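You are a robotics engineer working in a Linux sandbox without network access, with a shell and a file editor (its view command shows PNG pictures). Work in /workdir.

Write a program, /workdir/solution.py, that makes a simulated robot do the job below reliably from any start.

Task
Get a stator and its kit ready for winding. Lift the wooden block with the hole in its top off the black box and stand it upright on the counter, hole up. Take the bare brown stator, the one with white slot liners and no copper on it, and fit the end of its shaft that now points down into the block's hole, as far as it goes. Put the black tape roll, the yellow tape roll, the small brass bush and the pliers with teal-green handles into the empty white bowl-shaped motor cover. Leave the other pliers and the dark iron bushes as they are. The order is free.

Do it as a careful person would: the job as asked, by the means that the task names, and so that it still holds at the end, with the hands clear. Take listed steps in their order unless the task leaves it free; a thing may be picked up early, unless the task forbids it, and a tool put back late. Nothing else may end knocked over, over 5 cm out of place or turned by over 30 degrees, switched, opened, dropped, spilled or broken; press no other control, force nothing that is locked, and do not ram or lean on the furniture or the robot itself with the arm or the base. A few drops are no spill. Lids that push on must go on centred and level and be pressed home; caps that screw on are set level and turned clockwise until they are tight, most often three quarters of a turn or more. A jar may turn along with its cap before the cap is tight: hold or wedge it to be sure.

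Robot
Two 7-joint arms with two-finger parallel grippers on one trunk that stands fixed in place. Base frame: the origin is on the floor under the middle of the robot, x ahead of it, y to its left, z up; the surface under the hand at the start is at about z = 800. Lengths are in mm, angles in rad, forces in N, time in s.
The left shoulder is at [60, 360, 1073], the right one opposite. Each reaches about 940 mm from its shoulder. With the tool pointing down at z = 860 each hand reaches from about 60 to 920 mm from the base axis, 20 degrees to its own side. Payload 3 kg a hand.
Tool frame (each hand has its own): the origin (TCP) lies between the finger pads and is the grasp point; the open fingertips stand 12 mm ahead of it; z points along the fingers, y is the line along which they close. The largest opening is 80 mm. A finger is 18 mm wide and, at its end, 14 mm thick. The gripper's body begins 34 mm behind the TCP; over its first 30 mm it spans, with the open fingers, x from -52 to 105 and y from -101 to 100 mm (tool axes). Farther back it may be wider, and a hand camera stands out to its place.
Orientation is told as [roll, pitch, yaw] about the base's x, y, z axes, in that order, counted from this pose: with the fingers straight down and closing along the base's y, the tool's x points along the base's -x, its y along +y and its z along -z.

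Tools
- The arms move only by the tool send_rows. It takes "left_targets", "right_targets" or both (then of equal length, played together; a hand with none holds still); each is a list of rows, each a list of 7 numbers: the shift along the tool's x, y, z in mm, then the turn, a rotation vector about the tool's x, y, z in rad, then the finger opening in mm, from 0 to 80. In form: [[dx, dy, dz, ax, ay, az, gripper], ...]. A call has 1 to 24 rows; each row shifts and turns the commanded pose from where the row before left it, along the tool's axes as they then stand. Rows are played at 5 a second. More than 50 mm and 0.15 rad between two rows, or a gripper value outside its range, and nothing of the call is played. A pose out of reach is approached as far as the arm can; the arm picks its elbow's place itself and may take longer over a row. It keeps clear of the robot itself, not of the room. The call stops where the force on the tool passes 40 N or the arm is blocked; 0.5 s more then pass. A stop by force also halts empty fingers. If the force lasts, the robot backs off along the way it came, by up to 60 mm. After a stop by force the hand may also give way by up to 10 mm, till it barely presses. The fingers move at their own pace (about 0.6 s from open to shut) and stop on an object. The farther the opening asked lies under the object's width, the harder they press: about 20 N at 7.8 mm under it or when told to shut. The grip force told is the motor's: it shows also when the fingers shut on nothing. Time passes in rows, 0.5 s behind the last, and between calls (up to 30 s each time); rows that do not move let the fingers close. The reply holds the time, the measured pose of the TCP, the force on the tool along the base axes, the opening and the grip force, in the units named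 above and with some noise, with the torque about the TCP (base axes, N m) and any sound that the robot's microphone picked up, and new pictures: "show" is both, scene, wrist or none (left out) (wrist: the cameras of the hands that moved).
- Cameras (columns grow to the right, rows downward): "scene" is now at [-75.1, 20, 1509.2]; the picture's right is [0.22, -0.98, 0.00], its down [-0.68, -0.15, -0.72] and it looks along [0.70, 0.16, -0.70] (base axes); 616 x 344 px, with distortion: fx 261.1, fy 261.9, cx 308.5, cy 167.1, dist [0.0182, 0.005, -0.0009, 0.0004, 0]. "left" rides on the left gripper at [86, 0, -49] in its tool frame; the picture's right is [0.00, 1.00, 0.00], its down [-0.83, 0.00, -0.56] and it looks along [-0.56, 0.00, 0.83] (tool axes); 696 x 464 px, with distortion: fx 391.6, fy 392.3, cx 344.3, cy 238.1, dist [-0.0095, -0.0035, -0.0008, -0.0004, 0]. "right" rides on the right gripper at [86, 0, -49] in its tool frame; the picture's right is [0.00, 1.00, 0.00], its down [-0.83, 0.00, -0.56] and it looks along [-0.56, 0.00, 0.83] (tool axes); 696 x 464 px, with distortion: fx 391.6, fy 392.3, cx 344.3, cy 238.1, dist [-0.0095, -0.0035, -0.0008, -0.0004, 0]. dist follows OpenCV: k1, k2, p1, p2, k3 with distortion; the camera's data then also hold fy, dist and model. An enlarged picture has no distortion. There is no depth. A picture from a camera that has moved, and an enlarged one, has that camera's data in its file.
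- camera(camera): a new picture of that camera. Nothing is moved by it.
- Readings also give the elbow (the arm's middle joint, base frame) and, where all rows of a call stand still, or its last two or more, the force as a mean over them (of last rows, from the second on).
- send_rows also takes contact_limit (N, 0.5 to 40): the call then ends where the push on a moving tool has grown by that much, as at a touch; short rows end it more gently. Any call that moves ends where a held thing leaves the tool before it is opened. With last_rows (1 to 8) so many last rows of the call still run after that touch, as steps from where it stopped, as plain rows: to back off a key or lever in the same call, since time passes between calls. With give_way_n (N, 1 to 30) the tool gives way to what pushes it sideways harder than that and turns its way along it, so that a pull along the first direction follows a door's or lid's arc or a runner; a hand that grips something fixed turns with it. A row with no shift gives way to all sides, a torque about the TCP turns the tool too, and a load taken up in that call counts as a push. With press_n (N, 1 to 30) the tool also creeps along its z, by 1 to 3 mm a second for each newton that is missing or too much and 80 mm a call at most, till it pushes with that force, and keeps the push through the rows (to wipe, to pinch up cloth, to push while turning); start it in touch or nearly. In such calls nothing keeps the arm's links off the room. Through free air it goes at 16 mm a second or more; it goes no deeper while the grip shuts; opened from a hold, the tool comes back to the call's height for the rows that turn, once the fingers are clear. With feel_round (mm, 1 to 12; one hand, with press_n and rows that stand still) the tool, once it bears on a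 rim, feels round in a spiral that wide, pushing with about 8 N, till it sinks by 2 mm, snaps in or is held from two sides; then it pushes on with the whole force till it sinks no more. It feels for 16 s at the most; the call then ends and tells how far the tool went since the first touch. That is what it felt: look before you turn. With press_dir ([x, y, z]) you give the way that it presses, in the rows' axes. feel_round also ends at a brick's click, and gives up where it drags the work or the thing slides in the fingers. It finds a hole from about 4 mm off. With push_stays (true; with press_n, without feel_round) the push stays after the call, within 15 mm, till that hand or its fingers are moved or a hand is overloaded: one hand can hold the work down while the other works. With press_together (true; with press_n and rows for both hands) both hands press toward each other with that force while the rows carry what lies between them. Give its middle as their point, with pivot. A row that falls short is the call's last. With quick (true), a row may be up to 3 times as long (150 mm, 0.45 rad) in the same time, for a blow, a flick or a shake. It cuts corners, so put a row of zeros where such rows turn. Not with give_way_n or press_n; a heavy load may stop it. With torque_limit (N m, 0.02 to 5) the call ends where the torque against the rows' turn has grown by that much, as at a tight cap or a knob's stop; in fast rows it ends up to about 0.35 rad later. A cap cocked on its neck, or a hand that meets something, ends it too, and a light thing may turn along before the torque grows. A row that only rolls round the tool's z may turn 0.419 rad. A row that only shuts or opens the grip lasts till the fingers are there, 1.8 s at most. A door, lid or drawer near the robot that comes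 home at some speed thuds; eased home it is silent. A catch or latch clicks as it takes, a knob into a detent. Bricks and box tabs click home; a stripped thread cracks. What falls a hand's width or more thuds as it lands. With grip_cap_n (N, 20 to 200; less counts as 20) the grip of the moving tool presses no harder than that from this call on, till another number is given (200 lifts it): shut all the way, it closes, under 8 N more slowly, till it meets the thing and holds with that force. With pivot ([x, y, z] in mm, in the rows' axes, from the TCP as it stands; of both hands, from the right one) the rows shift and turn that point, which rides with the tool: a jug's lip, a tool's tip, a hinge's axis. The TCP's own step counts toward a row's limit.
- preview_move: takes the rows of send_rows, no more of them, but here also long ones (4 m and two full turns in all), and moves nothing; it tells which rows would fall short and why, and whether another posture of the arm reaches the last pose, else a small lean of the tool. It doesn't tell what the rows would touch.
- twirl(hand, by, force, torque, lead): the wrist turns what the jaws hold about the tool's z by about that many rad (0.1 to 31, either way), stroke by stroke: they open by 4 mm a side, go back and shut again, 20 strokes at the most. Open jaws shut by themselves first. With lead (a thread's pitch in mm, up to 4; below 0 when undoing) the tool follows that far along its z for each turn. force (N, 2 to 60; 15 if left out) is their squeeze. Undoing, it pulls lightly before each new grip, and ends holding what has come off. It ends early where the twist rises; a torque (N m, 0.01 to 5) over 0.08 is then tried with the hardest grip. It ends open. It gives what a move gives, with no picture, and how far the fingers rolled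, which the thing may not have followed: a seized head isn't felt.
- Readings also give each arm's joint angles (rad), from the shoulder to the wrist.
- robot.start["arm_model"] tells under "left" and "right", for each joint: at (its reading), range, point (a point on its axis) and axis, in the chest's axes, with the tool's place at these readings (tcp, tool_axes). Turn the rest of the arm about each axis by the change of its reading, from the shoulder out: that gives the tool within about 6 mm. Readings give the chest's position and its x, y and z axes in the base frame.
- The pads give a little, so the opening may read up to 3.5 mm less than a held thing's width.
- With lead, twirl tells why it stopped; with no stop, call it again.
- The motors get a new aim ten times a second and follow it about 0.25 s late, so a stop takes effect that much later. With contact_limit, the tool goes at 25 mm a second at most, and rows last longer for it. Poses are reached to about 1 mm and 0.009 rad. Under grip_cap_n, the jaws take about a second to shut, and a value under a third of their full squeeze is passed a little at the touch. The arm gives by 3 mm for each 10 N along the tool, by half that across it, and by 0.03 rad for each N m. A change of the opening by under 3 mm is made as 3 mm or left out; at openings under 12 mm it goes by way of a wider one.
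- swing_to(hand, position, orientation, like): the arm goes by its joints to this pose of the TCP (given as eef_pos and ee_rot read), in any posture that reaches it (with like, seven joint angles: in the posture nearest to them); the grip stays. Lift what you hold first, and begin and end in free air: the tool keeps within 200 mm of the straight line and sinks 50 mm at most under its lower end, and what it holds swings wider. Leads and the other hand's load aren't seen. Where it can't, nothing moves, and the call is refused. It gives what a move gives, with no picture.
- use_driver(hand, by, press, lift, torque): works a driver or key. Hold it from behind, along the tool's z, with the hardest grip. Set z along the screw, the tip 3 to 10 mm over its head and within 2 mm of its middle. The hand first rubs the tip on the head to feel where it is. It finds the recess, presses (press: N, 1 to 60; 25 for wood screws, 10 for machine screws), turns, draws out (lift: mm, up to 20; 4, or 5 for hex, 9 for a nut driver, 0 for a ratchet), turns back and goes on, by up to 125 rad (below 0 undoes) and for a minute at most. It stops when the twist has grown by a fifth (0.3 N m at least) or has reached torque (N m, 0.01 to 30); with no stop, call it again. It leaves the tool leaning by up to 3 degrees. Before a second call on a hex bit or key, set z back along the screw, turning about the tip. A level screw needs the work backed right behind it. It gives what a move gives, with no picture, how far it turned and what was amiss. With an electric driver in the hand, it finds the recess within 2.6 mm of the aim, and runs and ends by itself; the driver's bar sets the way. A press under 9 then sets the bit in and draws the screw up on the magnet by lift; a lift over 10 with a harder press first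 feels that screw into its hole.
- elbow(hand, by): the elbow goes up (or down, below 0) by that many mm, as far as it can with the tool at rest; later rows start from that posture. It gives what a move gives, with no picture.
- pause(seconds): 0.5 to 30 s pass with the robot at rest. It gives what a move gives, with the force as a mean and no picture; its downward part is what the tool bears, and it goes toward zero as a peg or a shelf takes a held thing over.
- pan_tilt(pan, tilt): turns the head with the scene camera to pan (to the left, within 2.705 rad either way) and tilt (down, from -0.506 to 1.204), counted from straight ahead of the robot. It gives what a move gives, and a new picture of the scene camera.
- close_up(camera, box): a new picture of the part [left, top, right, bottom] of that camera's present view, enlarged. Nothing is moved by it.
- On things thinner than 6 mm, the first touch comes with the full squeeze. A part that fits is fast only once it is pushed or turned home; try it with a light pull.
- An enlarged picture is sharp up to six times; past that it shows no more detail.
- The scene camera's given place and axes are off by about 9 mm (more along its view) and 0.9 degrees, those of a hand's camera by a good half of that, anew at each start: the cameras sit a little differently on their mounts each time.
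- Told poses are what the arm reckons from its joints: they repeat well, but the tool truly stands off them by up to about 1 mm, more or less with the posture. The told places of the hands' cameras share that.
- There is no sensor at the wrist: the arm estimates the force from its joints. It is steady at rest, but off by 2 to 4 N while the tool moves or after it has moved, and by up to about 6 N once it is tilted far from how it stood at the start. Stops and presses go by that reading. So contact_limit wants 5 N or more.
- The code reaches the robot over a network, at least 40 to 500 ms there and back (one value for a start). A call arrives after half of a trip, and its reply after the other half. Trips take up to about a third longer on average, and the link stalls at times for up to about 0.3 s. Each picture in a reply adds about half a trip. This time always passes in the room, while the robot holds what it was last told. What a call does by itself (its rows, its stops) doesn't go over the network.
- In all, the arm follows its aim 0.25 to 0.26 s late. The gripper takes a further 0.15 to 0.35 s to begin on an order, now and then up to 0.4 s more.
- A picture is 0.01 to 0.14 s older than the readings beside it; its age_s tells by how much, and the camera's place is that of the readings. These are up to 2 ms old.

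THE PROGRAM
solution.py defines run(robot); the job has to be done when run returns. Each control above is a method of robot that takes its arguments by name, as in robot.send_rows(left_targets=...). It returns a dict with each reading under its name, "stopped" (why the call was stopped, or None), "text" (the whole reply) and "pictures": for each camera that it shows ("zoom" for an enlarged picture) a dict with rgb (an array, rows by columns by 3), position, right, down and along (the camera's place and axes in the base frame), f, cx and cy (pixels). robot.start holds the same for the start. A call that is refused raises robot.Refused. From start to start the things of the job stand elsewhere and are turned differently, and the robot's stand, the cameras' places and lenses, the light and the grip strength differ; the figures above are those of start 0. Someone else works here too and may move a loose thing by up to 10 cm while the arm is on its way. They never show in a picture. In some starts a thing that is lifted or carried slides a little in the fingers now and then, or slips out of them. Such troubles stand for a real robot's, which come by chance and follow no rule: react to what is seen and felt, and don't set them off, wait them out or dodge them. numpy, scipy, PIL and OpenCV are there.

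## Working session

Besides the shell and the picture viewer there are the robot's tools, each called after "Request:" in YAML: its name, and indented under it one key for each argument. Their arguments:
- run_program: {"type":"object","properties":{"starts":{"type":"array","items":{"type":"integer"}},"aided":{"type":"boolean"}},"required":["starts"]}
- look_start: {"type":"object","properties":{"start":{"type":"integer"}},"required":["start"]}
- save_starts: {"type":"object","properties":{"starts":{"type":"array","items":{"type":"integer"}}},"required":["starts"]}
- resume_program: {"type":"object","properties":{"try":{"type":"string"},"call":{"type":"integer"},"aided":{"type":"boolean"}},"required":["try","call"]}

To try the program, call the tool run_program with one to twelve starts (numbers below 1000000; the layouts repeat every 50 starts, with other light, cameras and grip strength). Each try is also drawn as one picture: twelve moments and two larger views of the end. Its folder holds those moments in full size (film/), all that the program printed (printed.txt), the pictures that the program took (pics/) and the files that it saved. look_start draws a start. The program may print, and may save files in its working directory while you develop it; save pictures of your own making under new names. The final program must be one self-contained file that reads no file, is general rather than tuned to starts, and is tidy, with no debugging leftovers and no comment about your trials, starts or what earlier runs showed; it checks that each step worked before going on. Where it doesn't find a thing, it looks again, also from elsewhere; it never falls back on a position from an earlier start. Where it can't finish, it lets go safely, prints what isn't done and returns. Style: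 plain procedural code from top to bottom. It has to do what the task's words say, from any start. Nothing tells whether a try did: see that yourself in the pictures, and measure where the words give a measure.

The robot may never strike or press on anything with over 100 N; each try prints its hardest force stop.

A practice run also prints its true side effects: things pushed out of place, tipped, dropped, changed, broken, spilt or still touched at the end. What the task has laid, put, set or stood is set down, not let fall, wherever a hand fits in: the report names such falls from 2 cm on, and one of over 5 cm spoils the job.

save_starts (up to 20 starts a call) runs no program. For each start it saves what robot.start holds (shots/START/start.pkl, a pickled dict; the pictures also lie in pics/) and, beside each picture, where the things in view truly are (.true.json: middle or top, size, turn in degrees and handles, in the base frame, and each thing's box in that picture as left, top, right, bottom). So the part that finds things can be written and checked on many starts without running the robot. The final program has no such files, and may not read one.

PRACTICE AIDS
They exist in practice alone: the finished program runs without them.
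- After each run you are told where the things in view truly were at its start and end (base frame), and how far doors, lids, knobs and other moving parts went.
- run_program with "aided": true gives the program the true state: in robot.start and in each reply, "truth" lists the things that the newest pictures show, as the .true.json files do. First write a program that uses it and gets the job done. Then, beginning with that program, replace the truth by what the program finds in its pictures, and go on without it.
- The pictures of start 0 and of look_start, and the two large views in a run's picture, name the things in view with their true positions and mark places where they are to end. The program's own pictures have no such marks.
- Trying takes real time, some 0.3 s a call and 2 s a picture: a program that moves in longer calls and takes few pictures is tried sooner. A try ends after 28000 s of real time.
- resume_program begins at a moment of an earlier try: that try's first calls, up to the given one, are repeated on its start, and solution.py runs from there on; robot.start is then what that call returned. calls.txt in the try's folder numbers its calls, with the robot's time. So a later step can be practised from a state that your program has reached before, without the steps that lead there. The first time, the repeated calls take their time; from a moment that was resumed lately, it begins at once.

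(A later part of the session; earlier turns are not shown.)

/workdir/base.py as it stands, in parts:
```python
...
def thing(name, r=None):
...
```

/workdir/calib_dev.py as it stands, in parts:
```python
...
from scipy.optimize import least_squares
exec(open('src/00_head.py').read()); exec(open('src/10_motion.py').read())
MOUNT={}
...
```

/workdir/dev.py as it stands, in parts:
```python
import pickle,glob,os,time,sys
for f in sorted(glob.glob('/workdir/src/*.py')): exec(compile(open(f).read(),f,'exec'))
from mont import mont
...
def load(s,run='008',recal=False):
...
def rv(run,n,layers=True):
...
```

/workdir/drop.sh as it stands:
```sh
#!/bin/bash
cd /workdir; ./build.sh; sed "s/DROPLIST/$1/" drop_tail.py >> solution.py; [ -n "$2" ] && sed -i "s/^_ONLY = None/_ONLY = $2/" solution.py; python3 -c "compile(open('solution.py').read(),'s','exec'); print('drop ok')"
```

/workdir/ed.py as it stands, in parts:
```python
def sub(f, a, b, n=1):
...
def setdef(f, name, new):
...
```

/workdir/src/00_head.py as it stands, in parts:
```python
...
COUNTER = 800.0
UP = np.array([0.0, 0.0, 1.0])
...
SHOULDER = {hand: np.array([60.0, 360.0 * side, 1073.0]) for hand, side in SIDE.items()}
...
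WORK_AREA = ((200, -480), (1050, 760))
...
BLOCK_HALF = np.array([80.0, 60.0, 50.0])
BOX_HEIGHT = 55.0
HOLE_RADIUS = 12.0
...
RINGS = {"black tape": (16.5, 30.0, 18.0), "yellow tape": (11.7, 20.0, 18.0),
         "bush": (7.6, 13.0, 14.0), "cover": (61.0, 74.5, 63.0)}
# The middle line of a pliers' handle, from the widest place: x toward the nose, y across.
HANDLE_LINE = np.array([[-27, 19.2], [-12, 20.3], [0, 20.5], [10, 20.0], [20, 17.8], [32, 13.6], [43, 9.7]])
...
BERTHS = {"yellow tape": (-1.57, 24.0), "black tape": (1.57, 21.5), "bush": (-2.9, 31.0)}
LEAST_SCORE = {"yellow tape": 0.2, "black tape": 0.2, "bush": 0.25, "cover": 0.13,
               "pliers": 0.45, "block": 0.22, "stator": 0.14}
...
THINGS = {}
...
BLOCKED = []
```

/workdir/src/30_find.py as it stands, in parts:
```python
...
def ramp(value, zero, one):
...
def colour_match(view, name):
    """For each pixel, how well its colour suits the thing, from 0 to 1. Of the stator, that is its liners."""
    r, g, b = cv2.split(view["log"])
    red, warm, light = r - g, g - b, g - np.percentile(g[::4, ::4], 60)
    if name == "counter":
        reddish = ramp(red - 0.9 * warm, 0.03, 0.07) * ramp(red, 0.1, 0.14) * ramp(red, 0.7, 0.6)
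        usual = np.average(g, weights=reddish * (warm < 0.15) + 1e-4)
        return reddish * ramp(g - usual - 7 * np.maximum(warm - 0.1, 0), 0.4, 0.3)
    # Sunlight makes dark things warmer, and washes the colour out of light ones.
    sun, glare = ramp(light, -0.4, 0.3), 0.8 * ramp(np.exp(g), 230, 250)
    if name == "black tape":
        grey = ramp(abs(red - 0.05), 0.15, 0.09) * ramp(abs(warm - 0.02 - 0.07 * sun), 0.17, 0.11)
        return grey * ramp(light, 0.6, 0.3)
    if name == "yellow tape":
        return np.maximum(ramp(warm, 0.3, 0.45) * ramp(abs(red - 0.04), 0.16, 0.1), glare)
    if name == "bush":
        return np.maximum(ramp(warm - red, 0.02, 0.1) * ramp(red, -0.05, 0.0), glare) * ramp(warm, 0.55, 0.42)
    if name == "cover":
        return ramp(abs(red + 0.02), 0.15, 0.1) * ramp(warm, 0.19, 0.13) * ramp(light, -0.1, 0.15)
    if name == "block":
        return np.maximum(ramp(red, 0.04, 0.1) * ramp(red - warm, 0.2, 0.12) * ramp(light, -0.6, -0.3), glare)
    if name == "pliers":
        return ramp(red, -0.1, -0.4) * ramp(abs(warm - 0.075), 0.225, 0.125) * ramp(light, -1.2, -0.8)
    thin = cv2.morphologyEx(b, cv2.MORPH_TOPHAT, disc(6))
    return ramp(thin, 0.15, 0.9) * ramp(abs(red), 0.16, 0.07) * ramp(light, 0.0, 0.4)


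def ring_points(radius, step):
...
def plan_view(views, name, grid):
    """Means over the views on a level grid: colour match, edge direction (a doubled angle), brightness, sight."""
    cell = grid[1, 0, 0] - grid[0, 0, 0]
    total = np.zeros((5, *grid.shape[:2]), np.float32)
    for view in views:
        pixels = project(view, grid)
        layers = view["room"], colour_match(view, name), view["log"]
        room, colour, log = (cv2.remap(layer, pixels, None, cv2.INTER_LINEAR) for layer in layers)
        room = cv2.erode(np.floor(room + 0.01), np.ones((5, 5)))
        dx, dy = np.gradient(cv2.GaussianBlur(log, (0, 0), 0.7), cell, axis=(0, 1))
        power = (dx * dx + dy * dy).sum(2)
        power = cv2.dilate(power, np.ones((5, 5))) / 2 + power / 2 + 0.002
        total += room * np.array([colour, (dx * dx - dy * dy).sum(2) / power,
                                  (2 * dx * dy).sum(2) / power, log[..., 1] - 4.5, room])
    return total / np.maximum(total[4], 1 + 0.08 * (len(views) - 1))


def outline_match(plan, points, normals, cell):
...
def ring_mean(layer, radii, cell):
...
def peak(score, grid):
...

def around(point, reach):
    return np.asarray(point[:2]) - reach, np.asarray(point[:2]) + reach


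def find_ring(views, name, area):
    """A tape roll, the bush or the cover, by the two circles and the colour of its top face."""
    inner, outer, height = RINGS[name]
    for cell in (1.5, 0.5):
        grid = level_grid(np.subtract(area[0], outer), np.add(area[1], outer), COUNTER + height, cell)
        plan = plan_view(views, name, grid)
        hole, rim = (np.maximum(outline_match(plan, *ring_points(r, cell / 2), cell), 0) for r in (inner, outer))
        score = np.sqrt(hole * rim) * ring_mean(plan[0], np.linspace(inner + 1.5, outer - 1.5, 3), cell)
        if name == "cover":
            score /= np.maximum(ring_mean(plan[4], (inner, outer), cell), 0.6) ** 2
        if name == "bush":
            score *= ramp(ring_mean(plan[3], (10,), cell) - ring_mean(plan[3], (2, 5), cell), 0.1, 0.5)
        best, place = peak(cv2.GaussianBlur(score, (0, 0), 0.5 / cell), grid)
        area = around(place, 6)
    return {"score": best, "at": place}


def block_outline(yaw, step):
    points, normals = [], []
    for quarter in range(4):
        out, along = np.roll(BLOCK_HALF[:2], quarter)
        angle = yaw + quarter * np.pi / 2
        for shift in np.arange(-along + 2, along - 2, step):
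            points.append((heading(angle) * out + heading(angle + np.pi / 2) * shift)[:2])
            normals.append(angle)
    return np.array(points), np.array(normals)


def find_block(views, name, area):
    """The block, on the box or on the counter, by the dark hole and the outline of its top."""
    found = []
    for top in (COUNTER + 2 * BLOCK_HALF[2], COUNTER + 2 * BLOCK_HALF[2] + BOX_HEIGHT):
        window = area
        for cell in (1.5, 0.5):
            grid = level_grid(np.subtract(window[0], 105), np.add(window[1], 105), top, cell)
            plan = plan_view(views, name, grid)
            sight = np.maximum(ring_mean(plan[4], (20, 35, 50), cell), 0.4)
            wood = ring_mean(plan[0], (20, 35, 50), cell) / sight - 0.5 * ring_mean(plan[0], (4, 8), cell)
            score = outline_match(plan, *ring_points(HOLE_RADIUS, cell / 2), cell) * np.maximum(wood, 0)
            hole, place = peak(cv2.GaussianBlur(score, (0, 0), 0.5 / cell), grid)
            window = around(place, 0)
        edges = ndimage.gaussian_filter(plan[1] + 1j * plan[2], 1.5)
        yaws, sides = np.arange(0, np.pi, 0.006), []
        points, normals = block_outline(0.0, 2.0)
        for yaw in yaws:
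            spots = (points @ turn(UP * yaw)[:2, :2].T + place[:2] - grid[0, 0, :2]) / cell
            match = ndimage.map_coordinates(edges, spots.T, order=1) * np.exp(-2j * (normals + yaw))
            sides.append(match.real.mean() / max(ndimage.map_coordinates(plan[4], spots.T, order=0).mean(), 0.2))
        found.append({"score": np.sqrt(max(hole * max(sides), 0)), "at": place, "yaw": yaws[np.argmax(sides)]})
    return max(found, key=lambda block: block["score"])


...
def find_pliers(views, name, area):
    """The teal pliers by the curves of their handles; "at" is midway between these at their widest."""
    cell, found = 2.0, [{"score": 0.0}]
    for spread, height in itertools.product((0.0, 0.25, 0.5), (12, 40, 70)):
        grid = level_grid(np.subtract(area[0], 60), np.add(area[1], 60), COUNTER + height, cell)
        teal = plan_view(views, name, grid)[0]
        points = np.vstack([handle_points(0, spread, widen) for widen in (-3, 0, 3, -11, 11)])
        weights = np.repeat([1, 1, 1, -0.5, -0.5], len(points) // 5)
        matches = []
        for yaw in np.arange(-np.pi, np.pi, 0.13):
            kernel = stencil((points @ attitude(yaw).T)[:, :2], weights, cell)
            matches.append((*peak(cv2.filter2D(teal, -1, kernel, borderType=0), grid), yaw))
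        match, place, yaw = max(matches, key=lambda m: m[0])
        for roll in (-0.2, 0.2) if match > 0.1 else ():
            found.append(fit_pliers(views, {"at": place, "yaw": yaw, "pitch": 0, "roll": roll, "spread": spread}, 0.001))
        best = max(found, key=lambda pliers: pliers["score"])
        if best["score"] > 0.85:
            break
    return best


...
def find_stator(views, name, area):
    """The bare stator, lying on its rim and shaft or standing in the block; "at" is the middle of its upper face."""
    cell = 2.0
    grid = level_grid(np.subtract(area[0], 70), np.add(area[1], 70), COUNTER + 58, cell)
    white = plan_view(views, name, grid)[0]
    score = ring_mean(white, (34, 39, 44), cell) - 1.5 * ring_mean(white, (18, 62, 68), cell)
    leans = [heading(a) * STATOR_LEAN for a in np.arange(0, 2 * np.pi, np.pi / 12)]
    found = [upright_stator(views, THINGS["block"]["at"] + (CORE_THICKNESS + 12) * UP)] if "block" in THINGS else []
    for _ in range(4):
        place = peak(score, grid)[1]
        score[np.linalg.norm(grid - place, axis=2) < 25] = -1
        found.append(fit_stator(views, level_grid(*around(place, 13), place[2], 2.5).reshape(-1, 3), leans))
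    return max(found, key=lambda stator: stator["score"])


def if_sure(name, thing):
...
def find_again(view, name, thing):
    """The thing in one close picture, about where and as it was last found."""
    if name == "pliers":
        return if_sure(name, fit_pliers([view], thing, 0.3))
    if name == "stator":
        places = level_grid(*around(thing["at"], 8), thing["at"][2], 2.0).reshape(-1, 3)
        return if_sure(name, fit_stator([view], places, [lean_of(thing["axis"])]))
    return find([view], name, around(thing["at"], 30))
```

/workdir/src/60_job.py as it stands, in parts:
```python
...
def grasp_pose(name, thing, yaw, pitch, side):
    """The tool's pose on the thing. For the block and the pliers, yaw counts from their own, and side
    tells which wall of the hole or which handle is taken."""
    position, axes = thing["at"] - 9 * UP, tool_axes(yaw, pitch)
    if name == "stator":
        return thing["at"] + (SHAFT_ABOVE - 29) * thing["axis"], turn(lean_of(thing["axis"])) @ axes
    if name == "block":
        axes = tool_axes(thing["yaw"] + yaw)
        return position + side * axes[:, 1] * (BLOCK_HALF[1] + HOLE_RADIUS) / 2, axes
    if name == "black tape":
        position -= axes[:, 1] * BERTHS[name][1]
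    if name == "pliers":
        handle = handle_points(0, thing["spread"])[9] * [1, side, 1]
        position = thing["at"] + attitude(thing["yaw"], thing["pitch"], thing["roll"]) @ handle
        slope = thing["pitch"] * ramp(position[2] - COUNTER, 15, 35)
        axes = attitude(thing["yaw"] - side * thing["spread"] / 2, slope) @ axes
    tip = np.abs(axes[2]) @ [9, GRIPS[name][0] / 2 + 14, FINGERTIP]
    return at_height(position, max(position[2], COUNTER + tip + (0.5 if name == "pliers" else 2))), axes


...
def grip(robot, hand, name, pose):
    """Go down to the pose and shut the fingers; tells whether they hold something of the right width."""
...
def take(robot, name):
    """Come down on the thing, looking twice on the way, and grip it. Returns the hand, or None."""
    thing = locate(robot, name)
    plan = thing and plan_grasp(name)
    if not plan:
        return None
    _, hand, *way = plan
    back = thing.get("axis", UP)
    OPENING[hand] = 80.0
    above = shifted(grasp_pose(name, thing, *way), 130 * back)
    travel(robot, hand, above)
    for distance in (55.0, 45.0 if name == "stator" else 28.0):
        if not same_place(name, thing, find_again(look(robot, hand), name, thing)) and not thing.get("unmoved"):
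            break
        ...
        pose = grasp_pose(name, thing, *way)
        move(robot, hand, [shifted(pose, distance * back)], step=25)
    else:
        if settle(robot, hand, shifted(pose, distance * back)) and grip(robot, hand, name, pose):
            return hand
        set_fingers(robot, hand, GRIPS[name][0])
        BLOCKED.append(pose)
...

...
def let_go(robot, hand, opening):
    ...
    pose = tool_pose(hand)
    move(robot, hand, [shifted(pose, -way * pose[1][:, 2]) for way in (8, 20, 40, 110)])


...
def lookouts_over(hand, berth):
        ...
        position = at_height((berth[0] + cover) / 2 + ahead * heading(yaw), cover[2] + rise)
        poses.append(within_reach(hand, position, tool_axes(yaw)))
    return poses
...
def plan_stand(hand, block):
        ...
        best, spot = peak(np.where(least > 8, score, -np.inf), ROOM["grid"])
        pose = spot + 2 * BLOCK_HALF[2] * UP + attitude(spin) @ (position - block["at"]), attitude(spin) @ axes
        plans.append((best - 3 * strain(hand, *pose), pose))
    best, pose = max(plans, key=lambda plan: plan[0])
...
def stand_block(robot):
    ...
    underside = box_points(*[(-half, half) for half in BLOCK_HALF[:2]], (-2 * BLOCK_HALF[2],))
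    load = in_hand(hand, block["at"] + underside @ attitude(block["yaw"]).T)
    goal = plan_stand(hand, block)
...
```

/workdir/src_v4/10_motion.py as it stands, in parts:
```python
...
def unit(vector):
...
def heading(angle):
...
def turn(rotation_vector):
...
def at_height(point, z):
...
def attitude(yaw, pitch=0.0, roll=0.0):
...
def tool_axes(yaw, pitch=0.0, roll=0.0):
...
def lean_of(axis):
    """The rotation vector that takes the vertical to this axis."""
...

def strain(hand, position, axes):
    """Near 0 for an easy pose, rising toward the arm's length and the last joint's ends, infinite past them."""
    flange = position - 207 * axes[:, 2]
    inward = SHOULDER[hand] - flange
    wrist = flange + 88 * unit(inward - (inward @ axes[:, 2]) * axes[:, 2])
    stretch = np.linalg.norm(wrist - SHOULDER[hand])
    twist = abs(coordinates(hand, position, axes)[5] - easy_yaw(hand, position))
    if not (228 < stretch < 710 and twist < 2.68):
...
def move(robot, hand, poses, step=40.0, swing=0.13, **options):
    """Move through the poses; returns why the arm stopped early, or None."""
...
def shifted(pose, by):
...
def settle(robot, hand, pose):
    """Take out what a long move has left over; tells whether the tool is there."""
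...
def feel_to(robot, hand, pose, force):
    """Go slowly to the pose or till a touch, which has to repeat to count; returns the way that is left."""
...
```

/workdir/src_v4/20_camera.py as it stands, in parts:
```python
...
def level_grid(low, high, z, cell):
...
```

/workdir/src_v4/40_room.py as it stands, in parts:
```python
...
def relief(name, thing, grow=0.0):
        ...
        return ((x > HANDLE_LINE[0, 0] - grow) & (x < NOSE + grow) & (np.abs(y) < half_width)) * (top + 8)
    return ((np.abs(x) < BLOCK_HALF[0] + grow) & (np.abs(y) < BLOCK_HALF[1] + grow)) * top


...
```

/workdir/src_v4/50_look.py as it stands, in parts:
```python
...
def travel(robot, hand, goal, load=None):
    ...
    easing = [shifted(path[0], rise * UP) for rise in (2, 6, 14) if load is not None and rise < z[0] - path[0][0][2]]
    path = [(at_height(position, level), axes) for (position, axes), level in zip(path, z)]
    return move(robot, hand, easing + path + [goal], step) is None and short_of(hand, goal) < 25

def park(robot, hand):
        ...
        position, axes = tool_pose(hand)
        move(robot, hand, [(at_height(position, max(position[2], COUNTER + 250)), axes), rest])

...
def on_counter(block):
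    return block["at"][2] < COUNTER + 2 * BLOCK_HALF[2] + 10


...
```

```bash
cd /workdir && python3 - <<'P'
import json,glob
for t in json.load(open(glob.glob('/workdir/shots/0/pics/*scene.true.json')[0])):
    if isinstance(t,dict) and ('bush' in t['name'] or 'box' in t['name']): print(t)
P
grep -h "set_fingers \[left,0\]" runs/018_start0/log.txt | awk '$1>415 && $1<425'; grep -rh -A3 '"black ballast box"' shots/2/pics/*.true.json | head -5 | cut -c1-300
python3 - <<'P'
import sys; sys.path.insert(0,'/workdir')
from ed import *
sub('30_find.py','''        return grey * ramp(light, 0.6, 0.3)
''','''        return grey * ramp(light - 3 * np.maximum(red + warm - 0.15, 0), 0.2, -0.1)
''')
setdef('30_find.py','find_ring','''def find_ring(views, name, area):
    """The cover, or a tape roll or the bush outside it, by the two circles and the colour of its top face."""
    inner, outer, height = RINGS[name]
    radii = (inner, outer, BUSH_FLANGE) if name == "bush" else (inner, outer)
    for cell in (1.5, 0.5):
        grid = level_grid(np.subtract(area[0], radii[-1]), np.add(area[1], radii[-1]), COUNTER + height, cell)
        plan = plan_view(views, name, grid)
        hole, *rims = (np.maximum(outline_match(plan, *ring_points(r, cell / 2), cell), 0) for r in radii)
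        score = np.sqrt(hole * np.max(rims, 0)) * ring_mean(plan[0], np.linspace(inner + 1.5, outer - 1.5, 3), cell)
        if name == "cover":
            score /= np.maximum(ring_mean(plan[4], radii, cell), 0.6) ** 2
        elif "cover" in THINGS:
            score *= np.linalg.norm((grid - THINGS["cover"]["at"])[..., :2], axis=2) > RINGS["cover"][0]
        if name == "bush":
            score *= ramp(ring_mean(plan[3], (10,), cell) - ring_mean(plan[3], (2, 5), cell), 0.1, 0.5)
        best, place = peak(cv2.GaussianBlur(score, (0, 0), 0.5 / cell), grid)
        area = around(place, 6)
    return {"score": best, "at": place}
''')
sub('00_head.py','''# The middle line''','''BUSH_FLANGE = 16.0
# The middle line''')
sub('00_head.py','''LEAST_SCORE = {"yellow tape": 0.2, "black tape": 0.2, "bush": 0.25, "cover": 0.13,''','''LEAST_SCORE = {"cover": 0.13, "yellow tape": 0.2, "black tape": 0.2, "bush": 0.23,''')
sub('30_find.py','''    cell = grid[1, 0, 0] - grid[0, 0, 0]
''','''    cell = float(np.linalg.norm(grid[1, 0] - grid[0, 0]))
''')
sub('30_find.py','Means over the views on a level grid','Means over the views on a flat grid')
setdef('30_find.py','block_outline','''def block_outline():
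    """Points along the edges of the block's top and their normals, as complex numbers."""
    points, normals = [], []
    for quarter in range(4):
        out, along = np.roll(BLOCK_HALF[:2], quarter)
        for shift in np.arange(-along + 2, along - 2, 2.0):
            points.append((out + 1j * shift) * 1j ** quarter)
            normals.append(1j ** quarter)
    return np.array(points), np.array(normals)
''')
setdef('30_find.py','find_block','''def match_block(views, near, reach, lean, cells=(1.5, 0.5)):
    """The block by the dark hole and the outline of its top, in the plane through near that has this lean."""
    frame = turn(lean)
    for cell in cells:
        grid = near + level_grid(*around((0, 0), reach + 105), 0.0, cell) @ frame.T
        plan = plan_view(views, "block", grid)
        sight = np.maximum(ring_mean(plan[4], (20, 35, 50), cell), 0.4)
        wood = ring_mean(plan[0], (20, 35, 50), cell) / sight - 0.5 * ring_mean(plan[0], (4, 8), cell)
        score = outline_match(plan, *ring_points(HOLE_RADIUS, cell / 2), cell) * np.maximum(wood, 0)
        (hole, near), reach = peak(cv2.GaussianBlur(score, (0, 0), 0.5 / cell), grid), 0.0
    points, normals = block_outline()
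    spins = np.exp(1j * np.arange(0, np.pi, 0.012 * cell))[:, None]
    spots = (points * spins + (near - grid[0, 0]) @ frame @ [1, 1j, 0]) / cell
    edges, sight = (ndimage.map_coordinates(layer, [spots.real, spots.imag], order=1)
                    for layer in (ndimage.gaussian_filter(plan[1] + 1j * plan[2], 1.5), plan[4]))
    sides = (edges / (normals * spins) ** 2).real.mean(1) / np.maximum(sight.mean(1), 0.2)
    return {"score": np.sqrt(max(hole * sides.max(), 0)), "at": near, "axis": frame[:, 2],
            "yaw": np.angle(spins[np.argmax(sides), 0])}


def find_leaning_block(views, area):
    """The block where it leans on something: first its hole as a dark spot in wood, then the best plane through that."""
    cell, spots = 2.0, []
    for top in COUNTER + 2 * BLOCK_HALF[2] + np.arange(0, BOX_HEIGHT + 10, 5):
        grid = level_grid(*area, top, cell)
        plan = plan_view(views, "block", grid)
        dark = ring_mean(plan[3], (16, 20), cell) - ring_mean(plan[3], (3, 6, 9), cell)
        spots.append(peak(dark * ring_mean(plan[0], (20, 35), cell) ** 2, grid))
    hole = max(spots, key=lambda spot: spot[0])[1]

    def misfit(lean):
        return -match_block(views, hole, 0.0, [*lean, 0.0], (cell,))["score"]

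    first = min((tilt * heading(way)[:2] for tilt in (0.25, 0.5, 0.75) for way in np.arange(12) * np.pi / 6), key=misfit)
    simplex = first + 0.1 * np.array([[0, 0], [1, 0], [0, 1]])
    lean = minimize(misfit, first, method="Nelder-Mead", options={"initial_simplex": simplex, "maxfev": 30}).x
    return match_block(views, hole, 0.0, [*lean, 0.0])


def find_block(views, name, area):
    """The block on the counter, on the box, or else leaning; "at" is the middle of its hole's mouth."""
    middle, reach = np.mean(area, 0), np.ptp(area, 0) / 2
    tops = COUNTER + 2 * BLOCK_HALF[2] + np.array([0, BOX_HEIGHT])
    found = [match_block(views, at_height(middle, top), reach, np.zeros(3)) for top in tops]
    if len(views) > 1 and best_of(found)["score"] < 1.6 * LEAST_SCORE[name]:
        found.append(find_leaning_block(views, area))
    return best_of(found)
''')
sub('30_find.py','''def around(point, reach):''','''def best_of(found):
    return max(found, key=lambda thing: thing["score"])


def around(point, reach):''')
sub('30_find.py','''        best = max(found, key=lambda pliers: pliers["score"])
        if best["score"] > 0.85:
            break
    return best
''','''        if best_of(found)["score"] > 0.85:
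            break
    return best_of(found)
''')
sub('30_find.py','''    return max(found, key=lambda stator: stator["score"])''','''    return best_of(found)''')
sub('30_find.py','''    if name == "stator":
        places = level_grid(*around(thing["at"], 8)''','''    if name == "block":
        return if_sure(name, match_block([view], thing["at"], 30.0, lean_of(thing["axis"])))
    if name == "stator":
        places = level_grid(*around(thing["at"], 8)''')
P
cat > t17.py <<'P'
exec(open('dev.py').read())
for run,a,b in (('018_start0',75,77),('018_start2',56,58),('018_start38',48,50),('018_start39',51,53),('018_start0',78,89),('018_start0',1,13),('016_start8',1,13)):
    V=[rv(run,n) for n in range(a,b+1)]; T=[t for v in V for t in v['truth'] if t['name']=='wooden stator stand'][-1]
    t0=time.time(); r=find_block(V,'block',around(T['centre'],220) if b-a<3 else WORK_AREA)
    print(run,round(r['score'],2),r['at']-50*r['axis'],round(np.degrees(np.arccos(r['axis'][2])),1),r['axis'],round(np.degrees(r['yaw']),1),'TRUE',T['centre'],T['yaw'],T['tilt'],'%.1fs'%(time.time()-t0))
V=[rv('018_start0',n) for n in range(56,61)]
print(find_ring(V[:3],'bush',around((528,27),100)),[find_ring([v],'bush',around((528,27),30)) for v in V[3:]])
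P
python3 t17.py
```

```text
421 set_fingers [left,0] -> 29.0 [529.0,27.7,816.3] F[0.30,-1.10,1.50] gap 29.0
{"time_s": 0.0, "things": [{"name": "wooden stator stand", "centre": [610.0, -230.0, 905.0], "size": [160.0, 120.0, 100.0], "yaw": -90.0, "tilt": 0, "foot_top_z": [855.0, 955.0], "box": [-18, 122, 30, 251]}, {"name": "bare stator", "centre": [392.0, 90.0, 866.0], "size": [152.0, 152.0, 145.0], "yaw"
--
{"time_s": 0.0, "things": [{"name": "wooden stator stand", "centre": [610.0, -230.0, 905.0], "size": [160.0, 120.0, 100.0], "yaw": -90.0, "tilt": 0, "foot_top_z": [855.0, 955.0], "box": [267, -4, 510, 157]}, {"name": "bare stator", "centre": [392.0, 90.0, 866.0], "size": [152.0, 152.0, 145.0], "yaw"
--
{"time_s": 0.0, "things": [{"name": "wooden stator stand", "centre": [610.0, -230.0, 905.0], "size": [160.0, 120.0, 100.0], "yaw": -90.0, "tilt": 0, "foot_top_z": [855.0, 955.0], "box": [397, 94, 457, 145]}, {"name": "bare stator", "centre": [392.0, 90.0, 866.0], "size": [152.0, 152.0, 145.0], "yaw"
018_start0 0.58 [ 525.29 -226.92  875.98] 39.3 [-0.63 -0.01  0.77] 90.1 TRUE [524.0, -228.0, 876.0] -90.0 38 4.1s
018_start2 0.46 [ 508.54 -225.71  872.92] 42.7 [-0.68  0.01  0.73] 90.1 TRUE [507.0, -225.0, 877.0] -90.0 42 3.2s
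018_start38 0.53 [ 468.56 -226.67  873.96] 35.4 [-0.58  0.    0.82] 89.7 TRUE [470.0, -228.0, 876.0] -90.0 36 3.3s
018_start39 0.57 [ 495.71 -223.41  874.05] 35.0 [-0.57 -0.01  0.82] 89.7 TRUE [495.0, -225.0, 875.0] -90.0 35 3.0s
018_start0 0.41 [ 523.2  -229.18  869.4 ] 36.9 [-0.6  0.   0.8] 89.4 TRUE [524.0, -228.0, 876.0] -90.0 38 19.3s
018_start0 0.52 [ 610.5 -228.5  905. ] 0.0 [0. 0. 1.] 90.1 TRUE [610.0, -230.0, 905.0] -90.0 0 4.9s
016_start8 0.56 [ 810. -230.  905.] 0.0 [0. 0. 1.] 90.1 TRUE [810.0, -230.0, 905.0] -90.0 0 5.1s
{'score': 0.6320505738258362, 'at': array([528.5,  27.5, 814. ])} [{'score': 0.6638799905776978, 'at': array([528.5,  28. , 814. ])}, {'score': 0.6332998275756836, 'at': array([529.,  28., 814.])}]
```

```bash
cd /workdir && python3 - <<'P'
from ed import *
sub('30_find.py','''    def misfit(lean):
        return -match_block(views, hole, 0.0, [*lean, 0.0], (cell,))["score"]

    first = min((tilt * heading(way)[:2] for tilt in (0.25, 0.5, 0.75) for way in np.arange(12) * np.pi / 6), key=misfit)
    simplex = first + 0.1 * np.array([[0, 0], [1, 0], [0, 1]])
    lean = minimize(misfit, first, method="Nelder-Mead", options={"initial_simplex": simplex, "maxfev": 30}).x
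    return match_block(views, hole, 0.0, [*lean, 0.0])
''','''    def match(x, cells):
        return match_block(views, hole + 40 * x[2] * UP, 0.0, at_height(x, 0), cells)

    leans = [tilt * heading(way) for tilt in (0.25, 0.5, 0.75) for way in np.arange(12) * np.pi / 6]
    first = max(leans, key=lambda lean: match(lean, [cell])["score"])
    x = minimize(lambda x: -match(x, [1.0])["score"], first, method="Nelder-Mead",
                 options={"initial_simplex": first + 0.1 * np.eye(4, 3), "maxfev": 50}).x
    return match(x, [1.5, 0.5])
''')
sub('10_motion.py','''def strain(hand, position, axes):
    """Near 0 for an easy pose, rising toward the arm's length and the last joint's ends, infinite past them."""
    flange = position - 207 * axes[:, 2]
    inward = SHOULDER[hand] - flange
    wrist = flange + 88 * unit(inward - (inward @ axes[:, 2]) * axes[:, 2])
    stretch = np.linalg.norm(wrist - SHOULDER[hand])
''','''def stretch_of(hand, position, axes):
    """How far the wrist is from the shoulder in this pose."""
    inward = SHOULDER[hand] - (position - 207 * axes[:, 2])
    return np.linalg.norm(inward - 88 * unit(inward - (inward @ axes[:, 2]) * axes[:, 2]))


def within_reach(hand, position, axes):
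    """The pose, drawn as far toward the arm's easy range as it has to be."""
    for place in np.linspace(position, at_height(SHOULDER[hand] + [380, 0, 0], position[2]), 61):
        if 232 < stretch_of(hand, place, axes) < 703:
            break
    return place, axes


def strain(hand, position, axes):
    """Near 0 for an easy pose, rising toward the arm's length and the last joint's ends, infinite past them."""
    stretch = stretch_of(hand, position, axes)
''')
setdef('50_look.py','within_reach','')
sub('50_look.py','''    path = [(at_height(position, level), axes) for (position, axes), level in zip(path, z)]
''','''    path = [within_reach(hand, at_height(position, level), axes) for (position, axes), level in zip(path, z)]
''')
sub('50_look.py','''[(at_height(position, max(position[2], COUNTER + 250)), axes), rest]''','''[within_reach(hand, at_height(position, max(position[2], COUNTER + 250)), axes), rest]''')
sub('50_look.py','''    return block["at"][2] < COUNTER + 2 * BLOCK_HALF[2] + 10
''','''    return block["at"][2] < COUNTER + 2 * BLOCK_HALF[2] + 8 and block["axis"][2] > 0.995
''')
sub('60_job.py','''    move(robot, hand, [shifted(pose, -way * pose[1][:, 2]) for way in (8, 20, 40, 110)])
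''','''    *near, far = [shifted(pose, -way * pose[1][:, 2]) for way in (8, 20, 40, 110)]
    move(robot, hand, [*near, within_reach(hand, *far)])
''')
sub('40_room.py','''    return ((np.abs(x) < BLOCK_HALF[0] + grow) & (np.abs(y) < BLOCK_HALF[1] + grow)) * top
''','''    overhang = BLOCK_HALF[1] * np.linalg.norm(thing.get("axis", UP)[:2])
    return (np.maximum(np.abs(x) - BLOCK_HALF[0], np.abs(y) - BLOCK_HALF[1]) < grow + overhang) * (top + overhang)
''')
sub('60_job.py','''        axes = tool_axes(thing["yaw"] + yaw)
        return position + side * axes[:, 1] * (BLOCK_HALF[1] + HOLE_RADIUS) / 2, axes
''','''        axes = turn(lean_of(thing["axis"])) @ tool_axes(thing["yaw"] + yaw)
        return thing["at"] + axes @ [0, side * (BLOCK_HALF[1] + HOLE_RADIUS) / 2, 9], axes
''')
sub('60_job.py','''            if name == "pliers":
                cost += 3 * (yaw > 0)''','''            if name == "block":
                cost += 2 * (thing["at"][2] < pose[0][2] + 5) * -1
            if name == "pliers":
                cost += 3 * (yaw > 0)''')
sub('60_job.py','''cost += 2 * (thing["at"][2] < pose[0][2] + 5) * -1''','''cost -= 2 * side * pose[1][2, 1]''')
sub('60_job.py','''        move(robot, hand, [shifted(pose, distance * back)], step=25)
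    else:
        if settle(robot, hand, shifted(pose, distance * back)) and grip(robot, hand, name, pose):
''','''        if feel_to(robot, hand, shifted(pose, distance * back), 12) > 8:
            BLOCKED.append(pose)
            break
    else:
        if settle(robot, hand, shifted(pose, distance * back)) and grip(robot, hand, name, pose):
''')
sub('60_job.py','''        pose = spot + 2 * BLOCK_HALF[2] * UP + attitude(spin) @ (position - block["at"]), attitude(spin) @ axes
''','''        swing = attitude(spin) @ turn(-lean_of(block["axis"]))
        pose = spot + 2 * BLOCK_HALF[2] * UP + swing @ (position - block["at"]), swing @ axes
''')
sub('60_job.py','''underside @ attitude(block["yaw"]).T)''','''underside @ (turn(lean_of(block["axis"])) @ attitude(block["yaw"])).T)''')
P
python3 t17.py | head -5; ./drop.sh "['block']" "['block','stator']"
```

```text
018_start0 0.6 [ 524.11 -227.32  873.62] 37.6 [-0.61 -0.    0.79] 90.1 TRUE [524.0, -228.0, 876.0] -90.0 38 7.8s
018_start2 0.61 [ 507.4  -225.1   876.43] 42.1 [-0.67  0.    0.74] 89.7 TRUE [507.0, -225.0, 877.0] -90.0 42 7.6s
018_start38 0.58 [ 468.66 -226.8   876.22] 36.1 [-0.59 -0.    0.81] 89.7 TRUE [470.0, -228.0, 876.0] -90.0 36 7.7s
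018_start39 0.57 [ 495.48 -223.5   874.88] 35.3 [-0.58 -0.01  0.82] 89.7 TRUE [495.0, -225.0, 875.0] -90.0 35 6.2s
018_start0 0.58 [ 524.79 -226.66  874.86] 38.0 [-0.62 -0.01  0.79] 90.1 TRUE [524.0, -228.0, 876.0] -90.0 38 21.1s
build ok
drop ok
```

Request:
run_program:
  starts: [0,2,38,30,8]
  aided: true

```text
start 0: the program ran to its end; ended at 240 s after 96 calls; force stops 0; side effects: none; picture: runs/020_start0/film.png
truly, at the start (base frame, mm): wooden stator stand middle [610.0, -230.0, 905.0], turned -90.0 degrees; bare stator middle [392.0, 90.0, 866.0], turned -82.0 degrees; stator stand hole top [610.0, -230.0, 924.0], turned -90.0 degrees; insulating tape roll middle [507.0, 331.0, 809.0], turned -90.0 degrees; spare cover top [640.0, 70.0, 807.0], turned -90.0 degrees; yellow tape roll middle [490.0, 210.0, 809.0], turned -90.0 degrees; brass shaft bush middle [515.0, 21.0, 807.0], turned 117.0 degrees; teal nose pliers middle [450.0, 365.0, 808.0], turned -5.0 degrees; slate fan motor shaft middle [618.0, 505.0, 920.0], turned to 0.0 degrees (shut 0.0, open 360.0); gold fan motor shaft middle [635.0, 302.0, 879.0], turned to 0.0 degrees (shut 0.0, open 360.0); gold fan motor middle [635.0, 302.0, 833.0], turned -70.0 degrees; bottle cap middle [447.0, 647.0, 1093.0], turned -30.0 degrees; slate fan motor middle [618.0, 505.0, 833.0], turned -40.0 degrees; wound stator middle [802.0, 342.0, 879.0], turned -80.0 degrees; teal nose pliers handle middle [433.0, 388.0, 816.0], turned to 1.0 degrees (shut 0.0, open 34.0); red nose pliers middle [455.0, 395.0, 805.0], turned -15.0 degrees
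truly, at the end (base frame, mm): wooden stator stand middle [451.0, -224.0, 850.0], turned -89.0 degrees; bare stator middle [452.0, -222.0, 931.0], turned -148.0 degrees; stator stand hole top [451.0, -224.0, 869.0], turned -89.0 degrees; insulating tape roll middle [507.0, 331.0, 809.0], turned -90.0 degrees; spare cover top [640.0, 70.0, 807.0], turned -90.0 degrees; yellow tape roll middle [490.0, 210.0, 809.0], turned -90.0 degrees; brass shaft bush middle [515.0, 21.0, 807.0], turned 117.0 degrees; teal nose pliers middle [450.0, 365.0, 808.0], turned -5.0 degrees; bottle cap middle [447.0, 647.0, 1093.0], turned -30.0 degrees; water bottle middle [447.0, 647.0, 949.0], turned -30.0 degrees; slate fan motor shaft middle [618.0, 505.0, 920.0], turned to 0.0 degrees (shut 0.0, open 360.0); teal nose pliers handle middle [433.0, 388.0, 816.0], turned to 1.0 degrees (shut 0.0, open 34.0); red nose pliers handle middle [446.0, 419.0, 805.0], turned to 2.0 degrees (shut 0.0, open 34.0); red nose pliers middle [455.0, 395.0, 805.0], turned -15.0 degrees; pink combination pliers middle [428.0, 506.0, 807.0], turned -19.0 degrees; pink combination pliers handle middle [417.0, 539.0, 807.0], turned to 5.0 degrees (shut 0.0, open 34.0)
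truly, parts that move: slate fan motor shaft turns from 0 (shut) to 360 (open) degrees: 0 at the start, 0 to 0 on the way, 0 at the end; gold fan motor shaft turns from 0 (shut) to 360 (open) degrees: 0 at the start, 0 to 0 on the way, 0 at the end; teal nose pliers handle turns from 0 (shut) to 34 (open) degrees: 1 at the start, 1 to 1 on the way, 1 at the end; brown fan motor shaft turns from 0 (shut) to 360 (open) degrees: 0 at the start, 0 to 0 on the way, 0 at the end; red nose pliers handle turns from 0 (shut) to 34 (open) degrees: 2 at the start, 2 to 2 on the way, 2 at the end; pink combination pliers handle turns from 0 (shut) to 34 (open) degrees: 5 at the start, 5 to 5 on the way, 5 at the end; tool drawer slides from 0 (shut) to 300 (open) mm: 0 at the start, 0 to 0 on the way, 0 at the end; capacitor drawer slides from 0 (shut) to 300 (open) mm: 0 at the start, 0 to 0 on the way, 0 at the end
The block slipped out of the fingers.
Not done: yellow tape, black tape, bush, pliers

start 2: the program ran to its end; ended at 193 s after 84 calls; force stops 0; side effects: none; picture: runs/020_start2/film.png
truly, at the start (base frame, mm): wooden stator stand middle [610.0, -230.0, 905.0], turned -90.0 degrees; bare stator middle [392.0, 90.0, 866.0], turned -82.0 degrees; stator stand hole top [610.0, -230.0, 924.0], turned -90.0 degrees; insulating tape roll middle [507.0, 331.0, 809.0], turned -90.0 degrees; spare cover top [640.0, 70.0, 807.0], turned -90.0 degrees; yellow tape roll middle [527.0, 8.0, 809.0], turned 32.0 degrees; brass shaft bush middle [524.0, 157.0, 807.0], turned 163.0 degrees; teal nose pliers middle [450.0, 365.0, 808.0], turned -5.0 degrees; brown fan motor shaft middle [799.0, -135.0, 895.0], turned to 0.0 degrees (shut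 0.0, open 360.0); black ballast box middle [610.0, -230.0, 827.0], turned -90.0 degrees; gold fan motor shaft middle [635.0, 302.0, 879.0], turned to 0.0 degrees (shut 0.0, open 360.0); bottle cap middle [447.0, 647.0, 1093.0], turned -30.0 degrees; brown fan motor middle [799.0, -135.0, 842.0], turned -90.0 degrees; slate fan motor shaft middle [618.0, 505.0, 920.0], turned to 0.0 degrees (shut 0.0, open 360.0); gold fan motor middle [635.0, 302.0, 833.0], turned -70.0 degrees; yellow screwdriver middle [435.0, 273.0, 812.0], turned 85.0 degrees
truly, at the end (base frame, mm): wooden stator stand middle [439.0, -225.0, 850.0], turned -90.0 degrees; bare stator middle [440.0, -226.0, 931.0], turned -150.0 degrees; stator stand hole top [439.0, -225.0, 869.0], turned -90.0 degrees; insulating tape roll middle [507.0, 331.0, 809.0], turned -90.0 degrees; spare cover top [640.0, 70.0, 807.0], turned -90.0 degrees; yellow tape roll middle [527.0, 8.0, 809.0], turned 32.0 degrees; brass shaft bush middle [524.0, 157.0, 807.0], turned 163.0 degrees; teal nose pliers middle [450.0, 365.0, 808.0], turned -5.0 degrees; bottle cap middle [447.0, 647.0, 1093.0], turned -30.0 degrees; water bottle middle [447.0, 647.0, 949.0], turned -30.0 degrees; slate fan motor shaft middle [618.0, 505.0, 920.0], turned to 0.0 degrees (shut 0.0, open 360.0); teal nose pliers handle middle [433.0, 388.0, 816.0], turned to 1.0 degrees (shut 0.0, open 34.0); red nose pliers handle middle [446.0, 419.0, 805.0], turned to 2.0 degrees (shut 0.0, open 34.0); red nose pliers middle [455.0, 395.0, 805.0], turned -15.0 degrees; pink combination pliers middle [428.0, 506.0, 807.0], turned -19.0 degrees
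truly, parts that move: brown fan motor shaft turns from 0 (shut) to 360 (open) degrees: 0 at the start, 0 to 0 on the way, 0 at the end; gold fan motor shaft turns from 0 (shut) to 360 (open) degrees: 0 at the start, 0 to 0 on the way, 0 at the end; slate fan motor shaft turns from 0 (shut) to 360 (open) degrees: 0 at the start, 0 to 0 on the way, 0 at the end; teal nose pliers handle turns from 0 (shut) to 34 (open) degrees: 1 at the start, 1 to 1 on the way, 1 at the end; red nose pliers handle turns from 0 (shut) to 34 (open) degrees: 2 at the start, 2 to 2 on the way, 2 at the end; pink combination pliers handle turns from 0 (shut) to 34 (open) degrees: 5 at the start, 5 to 5 on the way, 5 at the end; tool drawer slides from 0 (shut) to 300 (open) mm: 0 at the start, 0 to 0 on the way, 0 at the end; capacitor drawer slides from 0 (shut) to 300 (open) mm: 0 at the start, 0 to 0 on the way, 0 at the end
The block slipped out of the fingers.
Not done: yellow tape, black tape, bush, pliers

start 38: the program ran to its end; ended at 232 s after 85 calls; force stops 0; side effects: none; picture: runs/020_start38/film.png
truly, at the start (base frame, mm): wooden stator stand middle [560.0, -230.0, 905.0], turned -90.0 degrees; bare stator middle [342.0, 90.0, 866.0], turned -82.0 degrees; stator stand hole top [560.0, -230.0, 924.0], turned -90.0 degrees; insulating tape roll middle [457.0, 331.0, 809.0], turned -90.0 degrees; spare cover top [590.0, 70.0, 807.0], turned -90.0 degrees; yellow tape roll middle [440.0, 210.0, 809.0], turned -90.0 degrees; brass shaft bush middle [490.0, -63.0, 807.0], turned 45.0 degrees; teal nose pliers middle [400.0, 365.0, 808.0], turned -5.0 degrees; gold fan motor shaft middle [585.0, 302.0, 879.0], turned to 0.0 degrees (shut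 0.0, open 360.0); brown fan motor shaft middle [749.0, -135.0, 895.0], turned to 0.0 degrees (shut 0.0, open 360.0); gold fan motor middle [585.0, 302.0, 833.0], turned -70.0 degrees; wound stator middle [756.0, 151.0, 879.0], turned -80.0 degrees; spare motor cover middle [590.0, 70.0, 833.0], turned -90.0 degrees; threading wire middle [643.0, 179.0, 805.0], turned -90.0 degrees; slate fan motor shaft middle [568.0, 505.0, 920.0], turned to 0.0 degrees (shut 0.0, open 360.0); black ballast box middle [560.0, -230.0, 827.0], turned -90.0 degrees
truly, at the end (base frame, mm): wooden stator stand middle [377.0, -212.0, 850.0], turned -68.0 degrees; bare stator middle [378.0, -213.0, 931.0], turned 177.0 degrees; stator stand hole top [377.0, -212.0, 869.0], turned -68.0 degrees; insulating tape roll middle [457.0, 331.0, 809.0], turned -90.0 degrees; spare cover top [590.0, 70.0, 807.0], turned -90.0 degrees; yellow tape roll middle [440.0, 210.0, 809.0], turned -90.0 degrees; brass shaft bush middle [490.0, -63.0, 807.0], turned 45.0 degrees; teal nose pliers middle [400.0, 365.0, 808.0], turned -5.0 degrees; slate fan motor shaft middle [568.0, 505.0, 920.0], turned to 0.0 degrees (shut 0.0, open 360.0); water bottle middle [397.0, 647.0, 949.0], turned -30.0 degrees; gold fan motor shaft middle [585.0, 302.0, 879.0], turned to 0.0 degrees (shut 0.0, open 360.0); teal nose pliers handle middle [383.0, 388.0, 816.0], turned to 1.0 degrees (shut 0.0, open 34.0); red nose pliers handle middle [396.0, 419.0, 805.0], turned to 2.0 degrees (shut 0.0, open 34.0); red nose pliers middle [405.0, 395.0, 805.0], turned -15.0 degrees; pink combination pliers middle [378.0, 506.0, 807.0], turned -19.0 degrees; pink combination pliers handle middle [367.0, 539.0, 807.0], turned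 to 5.0 degrees (shut 0.0, open 34.0)
truly, parts that move: gold fan motor shaft turns from 0 (shut) to 360 (open) degrees: 0 at the start, 0 to 0 on the way, 0 at the end; brown fan motor shaft turns from 0 (shut) to 360 (open) degrees: 0 at the start, 0 to 0 on the way, 0 at the end; slate fan motor shaft turns from 0 (shut) to 360 (open) degrees: 0 at the start, 0 to 0 on the way, 0 at the end; teal nose pliers handle turns from 0 (shut) to 34 (open) degrees: 1 at the start, 1 to 1 on the way, 1 at the end; red nose pliers handle turns from 0 (shut) to 34 (open) degrees: 2 at the start, 2 to 2 on the way, 2 at the end; pink combination pliers handle turns from 0 (shut) to 34 (open) degrees: 5 at the start, 5 to 5 on the way, 5 at the end; tool drawer slides from 0 (shut) to 300 (open) mm: 0 at the start, 0 to 0 on the way, 0 at the end; capacitor drawer slides from 0 (shut) to 300 (open) mm: 0 at the start, 0 to 0 on the way, 0 at the end
The block slipped out of the fingers.
Not done: yellow tape, black tape, bush, pliers

start 30: the program ran to its end; ended at 195 s after 76 calls; force stops 0; side effects: stator stand tipped; stator stand was dropped, not set down; wooden stator stand was let fall 6 cm into its place; picture: runs/020_start30/film.png
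truly, at the start (base frame, mm): wooden stator stand middle [660.0, -230.0, 905.0], turned -90.0 degrees; bare stator middle [442.0, 90.0, 866.0], turned -82.0 degrees; stator stand hole top [660.0, -230.0, 924.0], turned -90.0 degrees; insulating tape roll middle [557.0, 331.0, 809.0], turned -90.0 degrees; spare cover top [690.0, 70.0, 807.0], turned -90.0 degrees; yellow tape roll middle [540.0, 210.0, 809.0], turned -90.0 degrees; brass shaft bush middle [517.0, -97.0, 807.0], turned 73.0 degrees; teal nose pliers middle [500.0, 365.0, 808.0], turned -5.0 degrees; black ballast box middle [660.0, -230.0, 827.0], turned -90.0 degrees; brown fan motor shaft middle [849.0, -135.0, 895.0], turned to 0.0 degrees (shut 0.0, open 360.0); bottle cap middle [497.0, 647.0, 1093.0], turned -30.0 degrees; gold fan motor shaft middle [685.0, 302.0, 879.0], turned to 0.0 degrees (shut 0.0, open 360.0); slate fan motor shaft middle [668.0, 505.0, 920.0], turned to 0.0 degrees (shut 0.0, open 360.0); teal nose pliers handle middle [483.0, 388.0, 816.0], turned to 1.0 degrees (shut 0.0, open 34.0); yellow screwdriver middle [485.0, 273.0, 812.0], turned 85.0 degrees; brown fan motor middle [849.0, -135.0, 842.0], turned -90.0 degrees
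truly, at the end (base frame, mm): wooden stator stand middle [455.0, -238.0, 860.0], turned -100.0 degrees; bare stator middle [442.0, 90.0, 866.0], turned -82.0 degrees; stator stand hole top [436.0, -235.0, 860.0], turned -100.0 degrees; insulating tape roll middle [557.0, 331.0, 809.0], turned -90.0 degrees; spare cover top [690.0, 70.0, 807.0], turned -90.0 degrees; yellow tape roll middle [540.0, 210.0, 809.0], turned -90.0 degrees; brass shaft bush middle [517.0, -97.0, 807.0], turned 73.0 degrees; teal nose pliers middle [500.0, 365.0, 808.0], turned -5.0 degrees; bottle cap middle [497.0, 647.0, 1093.0], turned -30.0 degrees; water bottle middle [497.0, 647.0, 949.0], turned -30.0 degrees; slate fan motor shaft middle [668.0, 505.0, 920.0], turned to 0.0 degrees (shut 0.0, open 360.0); teal nose pliers handle middle [483.0, 388.0, 816.0], turned to 1.0 degrees (shut 0.0, open 34.0); pink combination pliers middle [478.0, 506.0, 807.0], turned -19.0 degrees; red nose pliers middle [505.0, 395.0, 805.0], turned -15.0 degrees; red nose pliers handle middle [496.0, 419.0, 805.0], turned to 2.0 degrees (shut 0.0, open 34.0)
truly, parts that move: brown fan motor shaft turns from 0 (shut) to 360 (open) degrees: 0 at the start, 0 to 0 on the way, 0 at the end; gold fan motor shaft turns from 0 (shut) to 360 (open) degrees: 0 at the start, 0 to 0 on the way, 0 at the end; slate fan motor shaft turns from 0 (shut) to 360 (open) degrees: 0 at the start, 0 to 0 on the way, 0 at the end; teal nose pliers handle turns from 0 (shut) to 34 (open) degrees: 1 at the start, 1 to 1 on the way, 1 at the end; red nose pliers handle turns from 0 (shut) to 34 (open) degrees: 2 at the start, 2 to 2 on the way, 2 at the end; tool drawer slides from 0 (shut) to 300 (open) mm: 0 at the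 start, 0 to 0 on the way, 0 at the end
The block slipped out of the fingers.
Not done: block, stator, yellow tape, black tape, bush, pliers

start 8: the program ran to its end; ended at 205 s after 85 calls; force stops 0; side effects: none; picture: runs/020_start8/film.png
truly, at the start (base frame, mm): wooden stator stand middle [810.0, -230.0, 905.0], turned -90.0 degrees; bare stator middle [592.0, 90.0, 866.0], turned -82.0 degrees; stator stand hole top [810.0, -230.0, 924.0], turned -90.0 degrees; insulating tape roll middle [707.0, 331.0, 809.0], turned -90.0 degrees; spare cover top [840.0, 70.0, 807.0], turned -90.0 degrees; yellow tape roll middle [690.0, 210.0, 809.0], turned -90.0 degrees; brass shaft bush middle [636.0, -68.0, 807.0], turned 81.0 degrees; teal nose pliers middle [650.0, 365.0, 808.0], turned -5.0 degrees; yellow screwdriver middle [635.0, 273.0, 812.0], turned 85.0 degrees; teal nose pliers handle middle [633.0, 388.0, 816.0], turned to 1.0 degrees (shut 0.0, open 34.0); red nose pliers middle [655.0, 395.0, 805.0], turned -15.0 degrees; gold fan motor shaft middle [835.0, 302.0, 879.0], turned to 0.0 degrees (shut 0.0, open 360.0); red nose pliers handle middle [646.0, 419.0, 805.0], turned to 2.0 degrees (shut 0.0, open 34.0); bottle cap middle [647.0, 647.0, 1093.0], turned -30.0 degrees; gold fan motor middle [835.0, 302.0, 833.0], turned -70.0 degrees; pink combination pliers middle [628.0, 506.0, 807.0], turned -19.0 degrees
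truly, at the end (base frame, mm): wooden stator stand middle [664.0, -253.0, 850.0], turned -91.0 degrees; bare stator middle [665.0, -251.0, 931.0], turned -147.0 degrees; insulating tape roll middle [707.0, 331.0, 809.0], turned -90.0 degrees; spare cover top [840.0, 70.0, 807.0], turned -90.0 degrees; yellow tape roll middle [690.0, 210.0, 809.0], turned -90.0 degrees; brass shaft bush middle [636.0, -68.0, 807.0], turned 81.0 degrees; teal nose pliers middle [650.0, 365.0, 808.0], turned -5.0 degrees; bottle cap middle [647.0, 647.0, 1093.0], turned -30.0 degrees
truly, parts that move: teal nose pliers handle turns from 0 (shut) to 34 (open) degrees: 1 at the start, 1 to 1 on the way, 1 at the end; gold fan motor shaft turns from 0 (shut) to 360 (open) degrees: 0 at the start, 0 to 0 on the way, 0 at the end; red nose pliers handle turns from 0 (shut) to 34 (open) degrees: 2 at the start, 2 to 2 on the way, 2 at the end; brown fan motor shaft turns from 0 (shut) to 360 (open) degrees: 0 at the start, 0 to 0 on the way, 0 at the end; slate fan motor shaft turns from 0 (shut) to 360 (open) degrees: 0 at the start, 0 to 0 on the way, 0 at the end; tool drawer slides from 0 (shut) to 300 (open) mm: 0 at the start, 0 to 0 on the way, 0 at the end; capacitor drawer slides from 0 (shut) to 300 (open) mm: 0 at the start, 0 to 0 on the way, 0 at the end
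The block slipped out of the fingers.
Not done: yellow tape, black tape, bush, pliers
```

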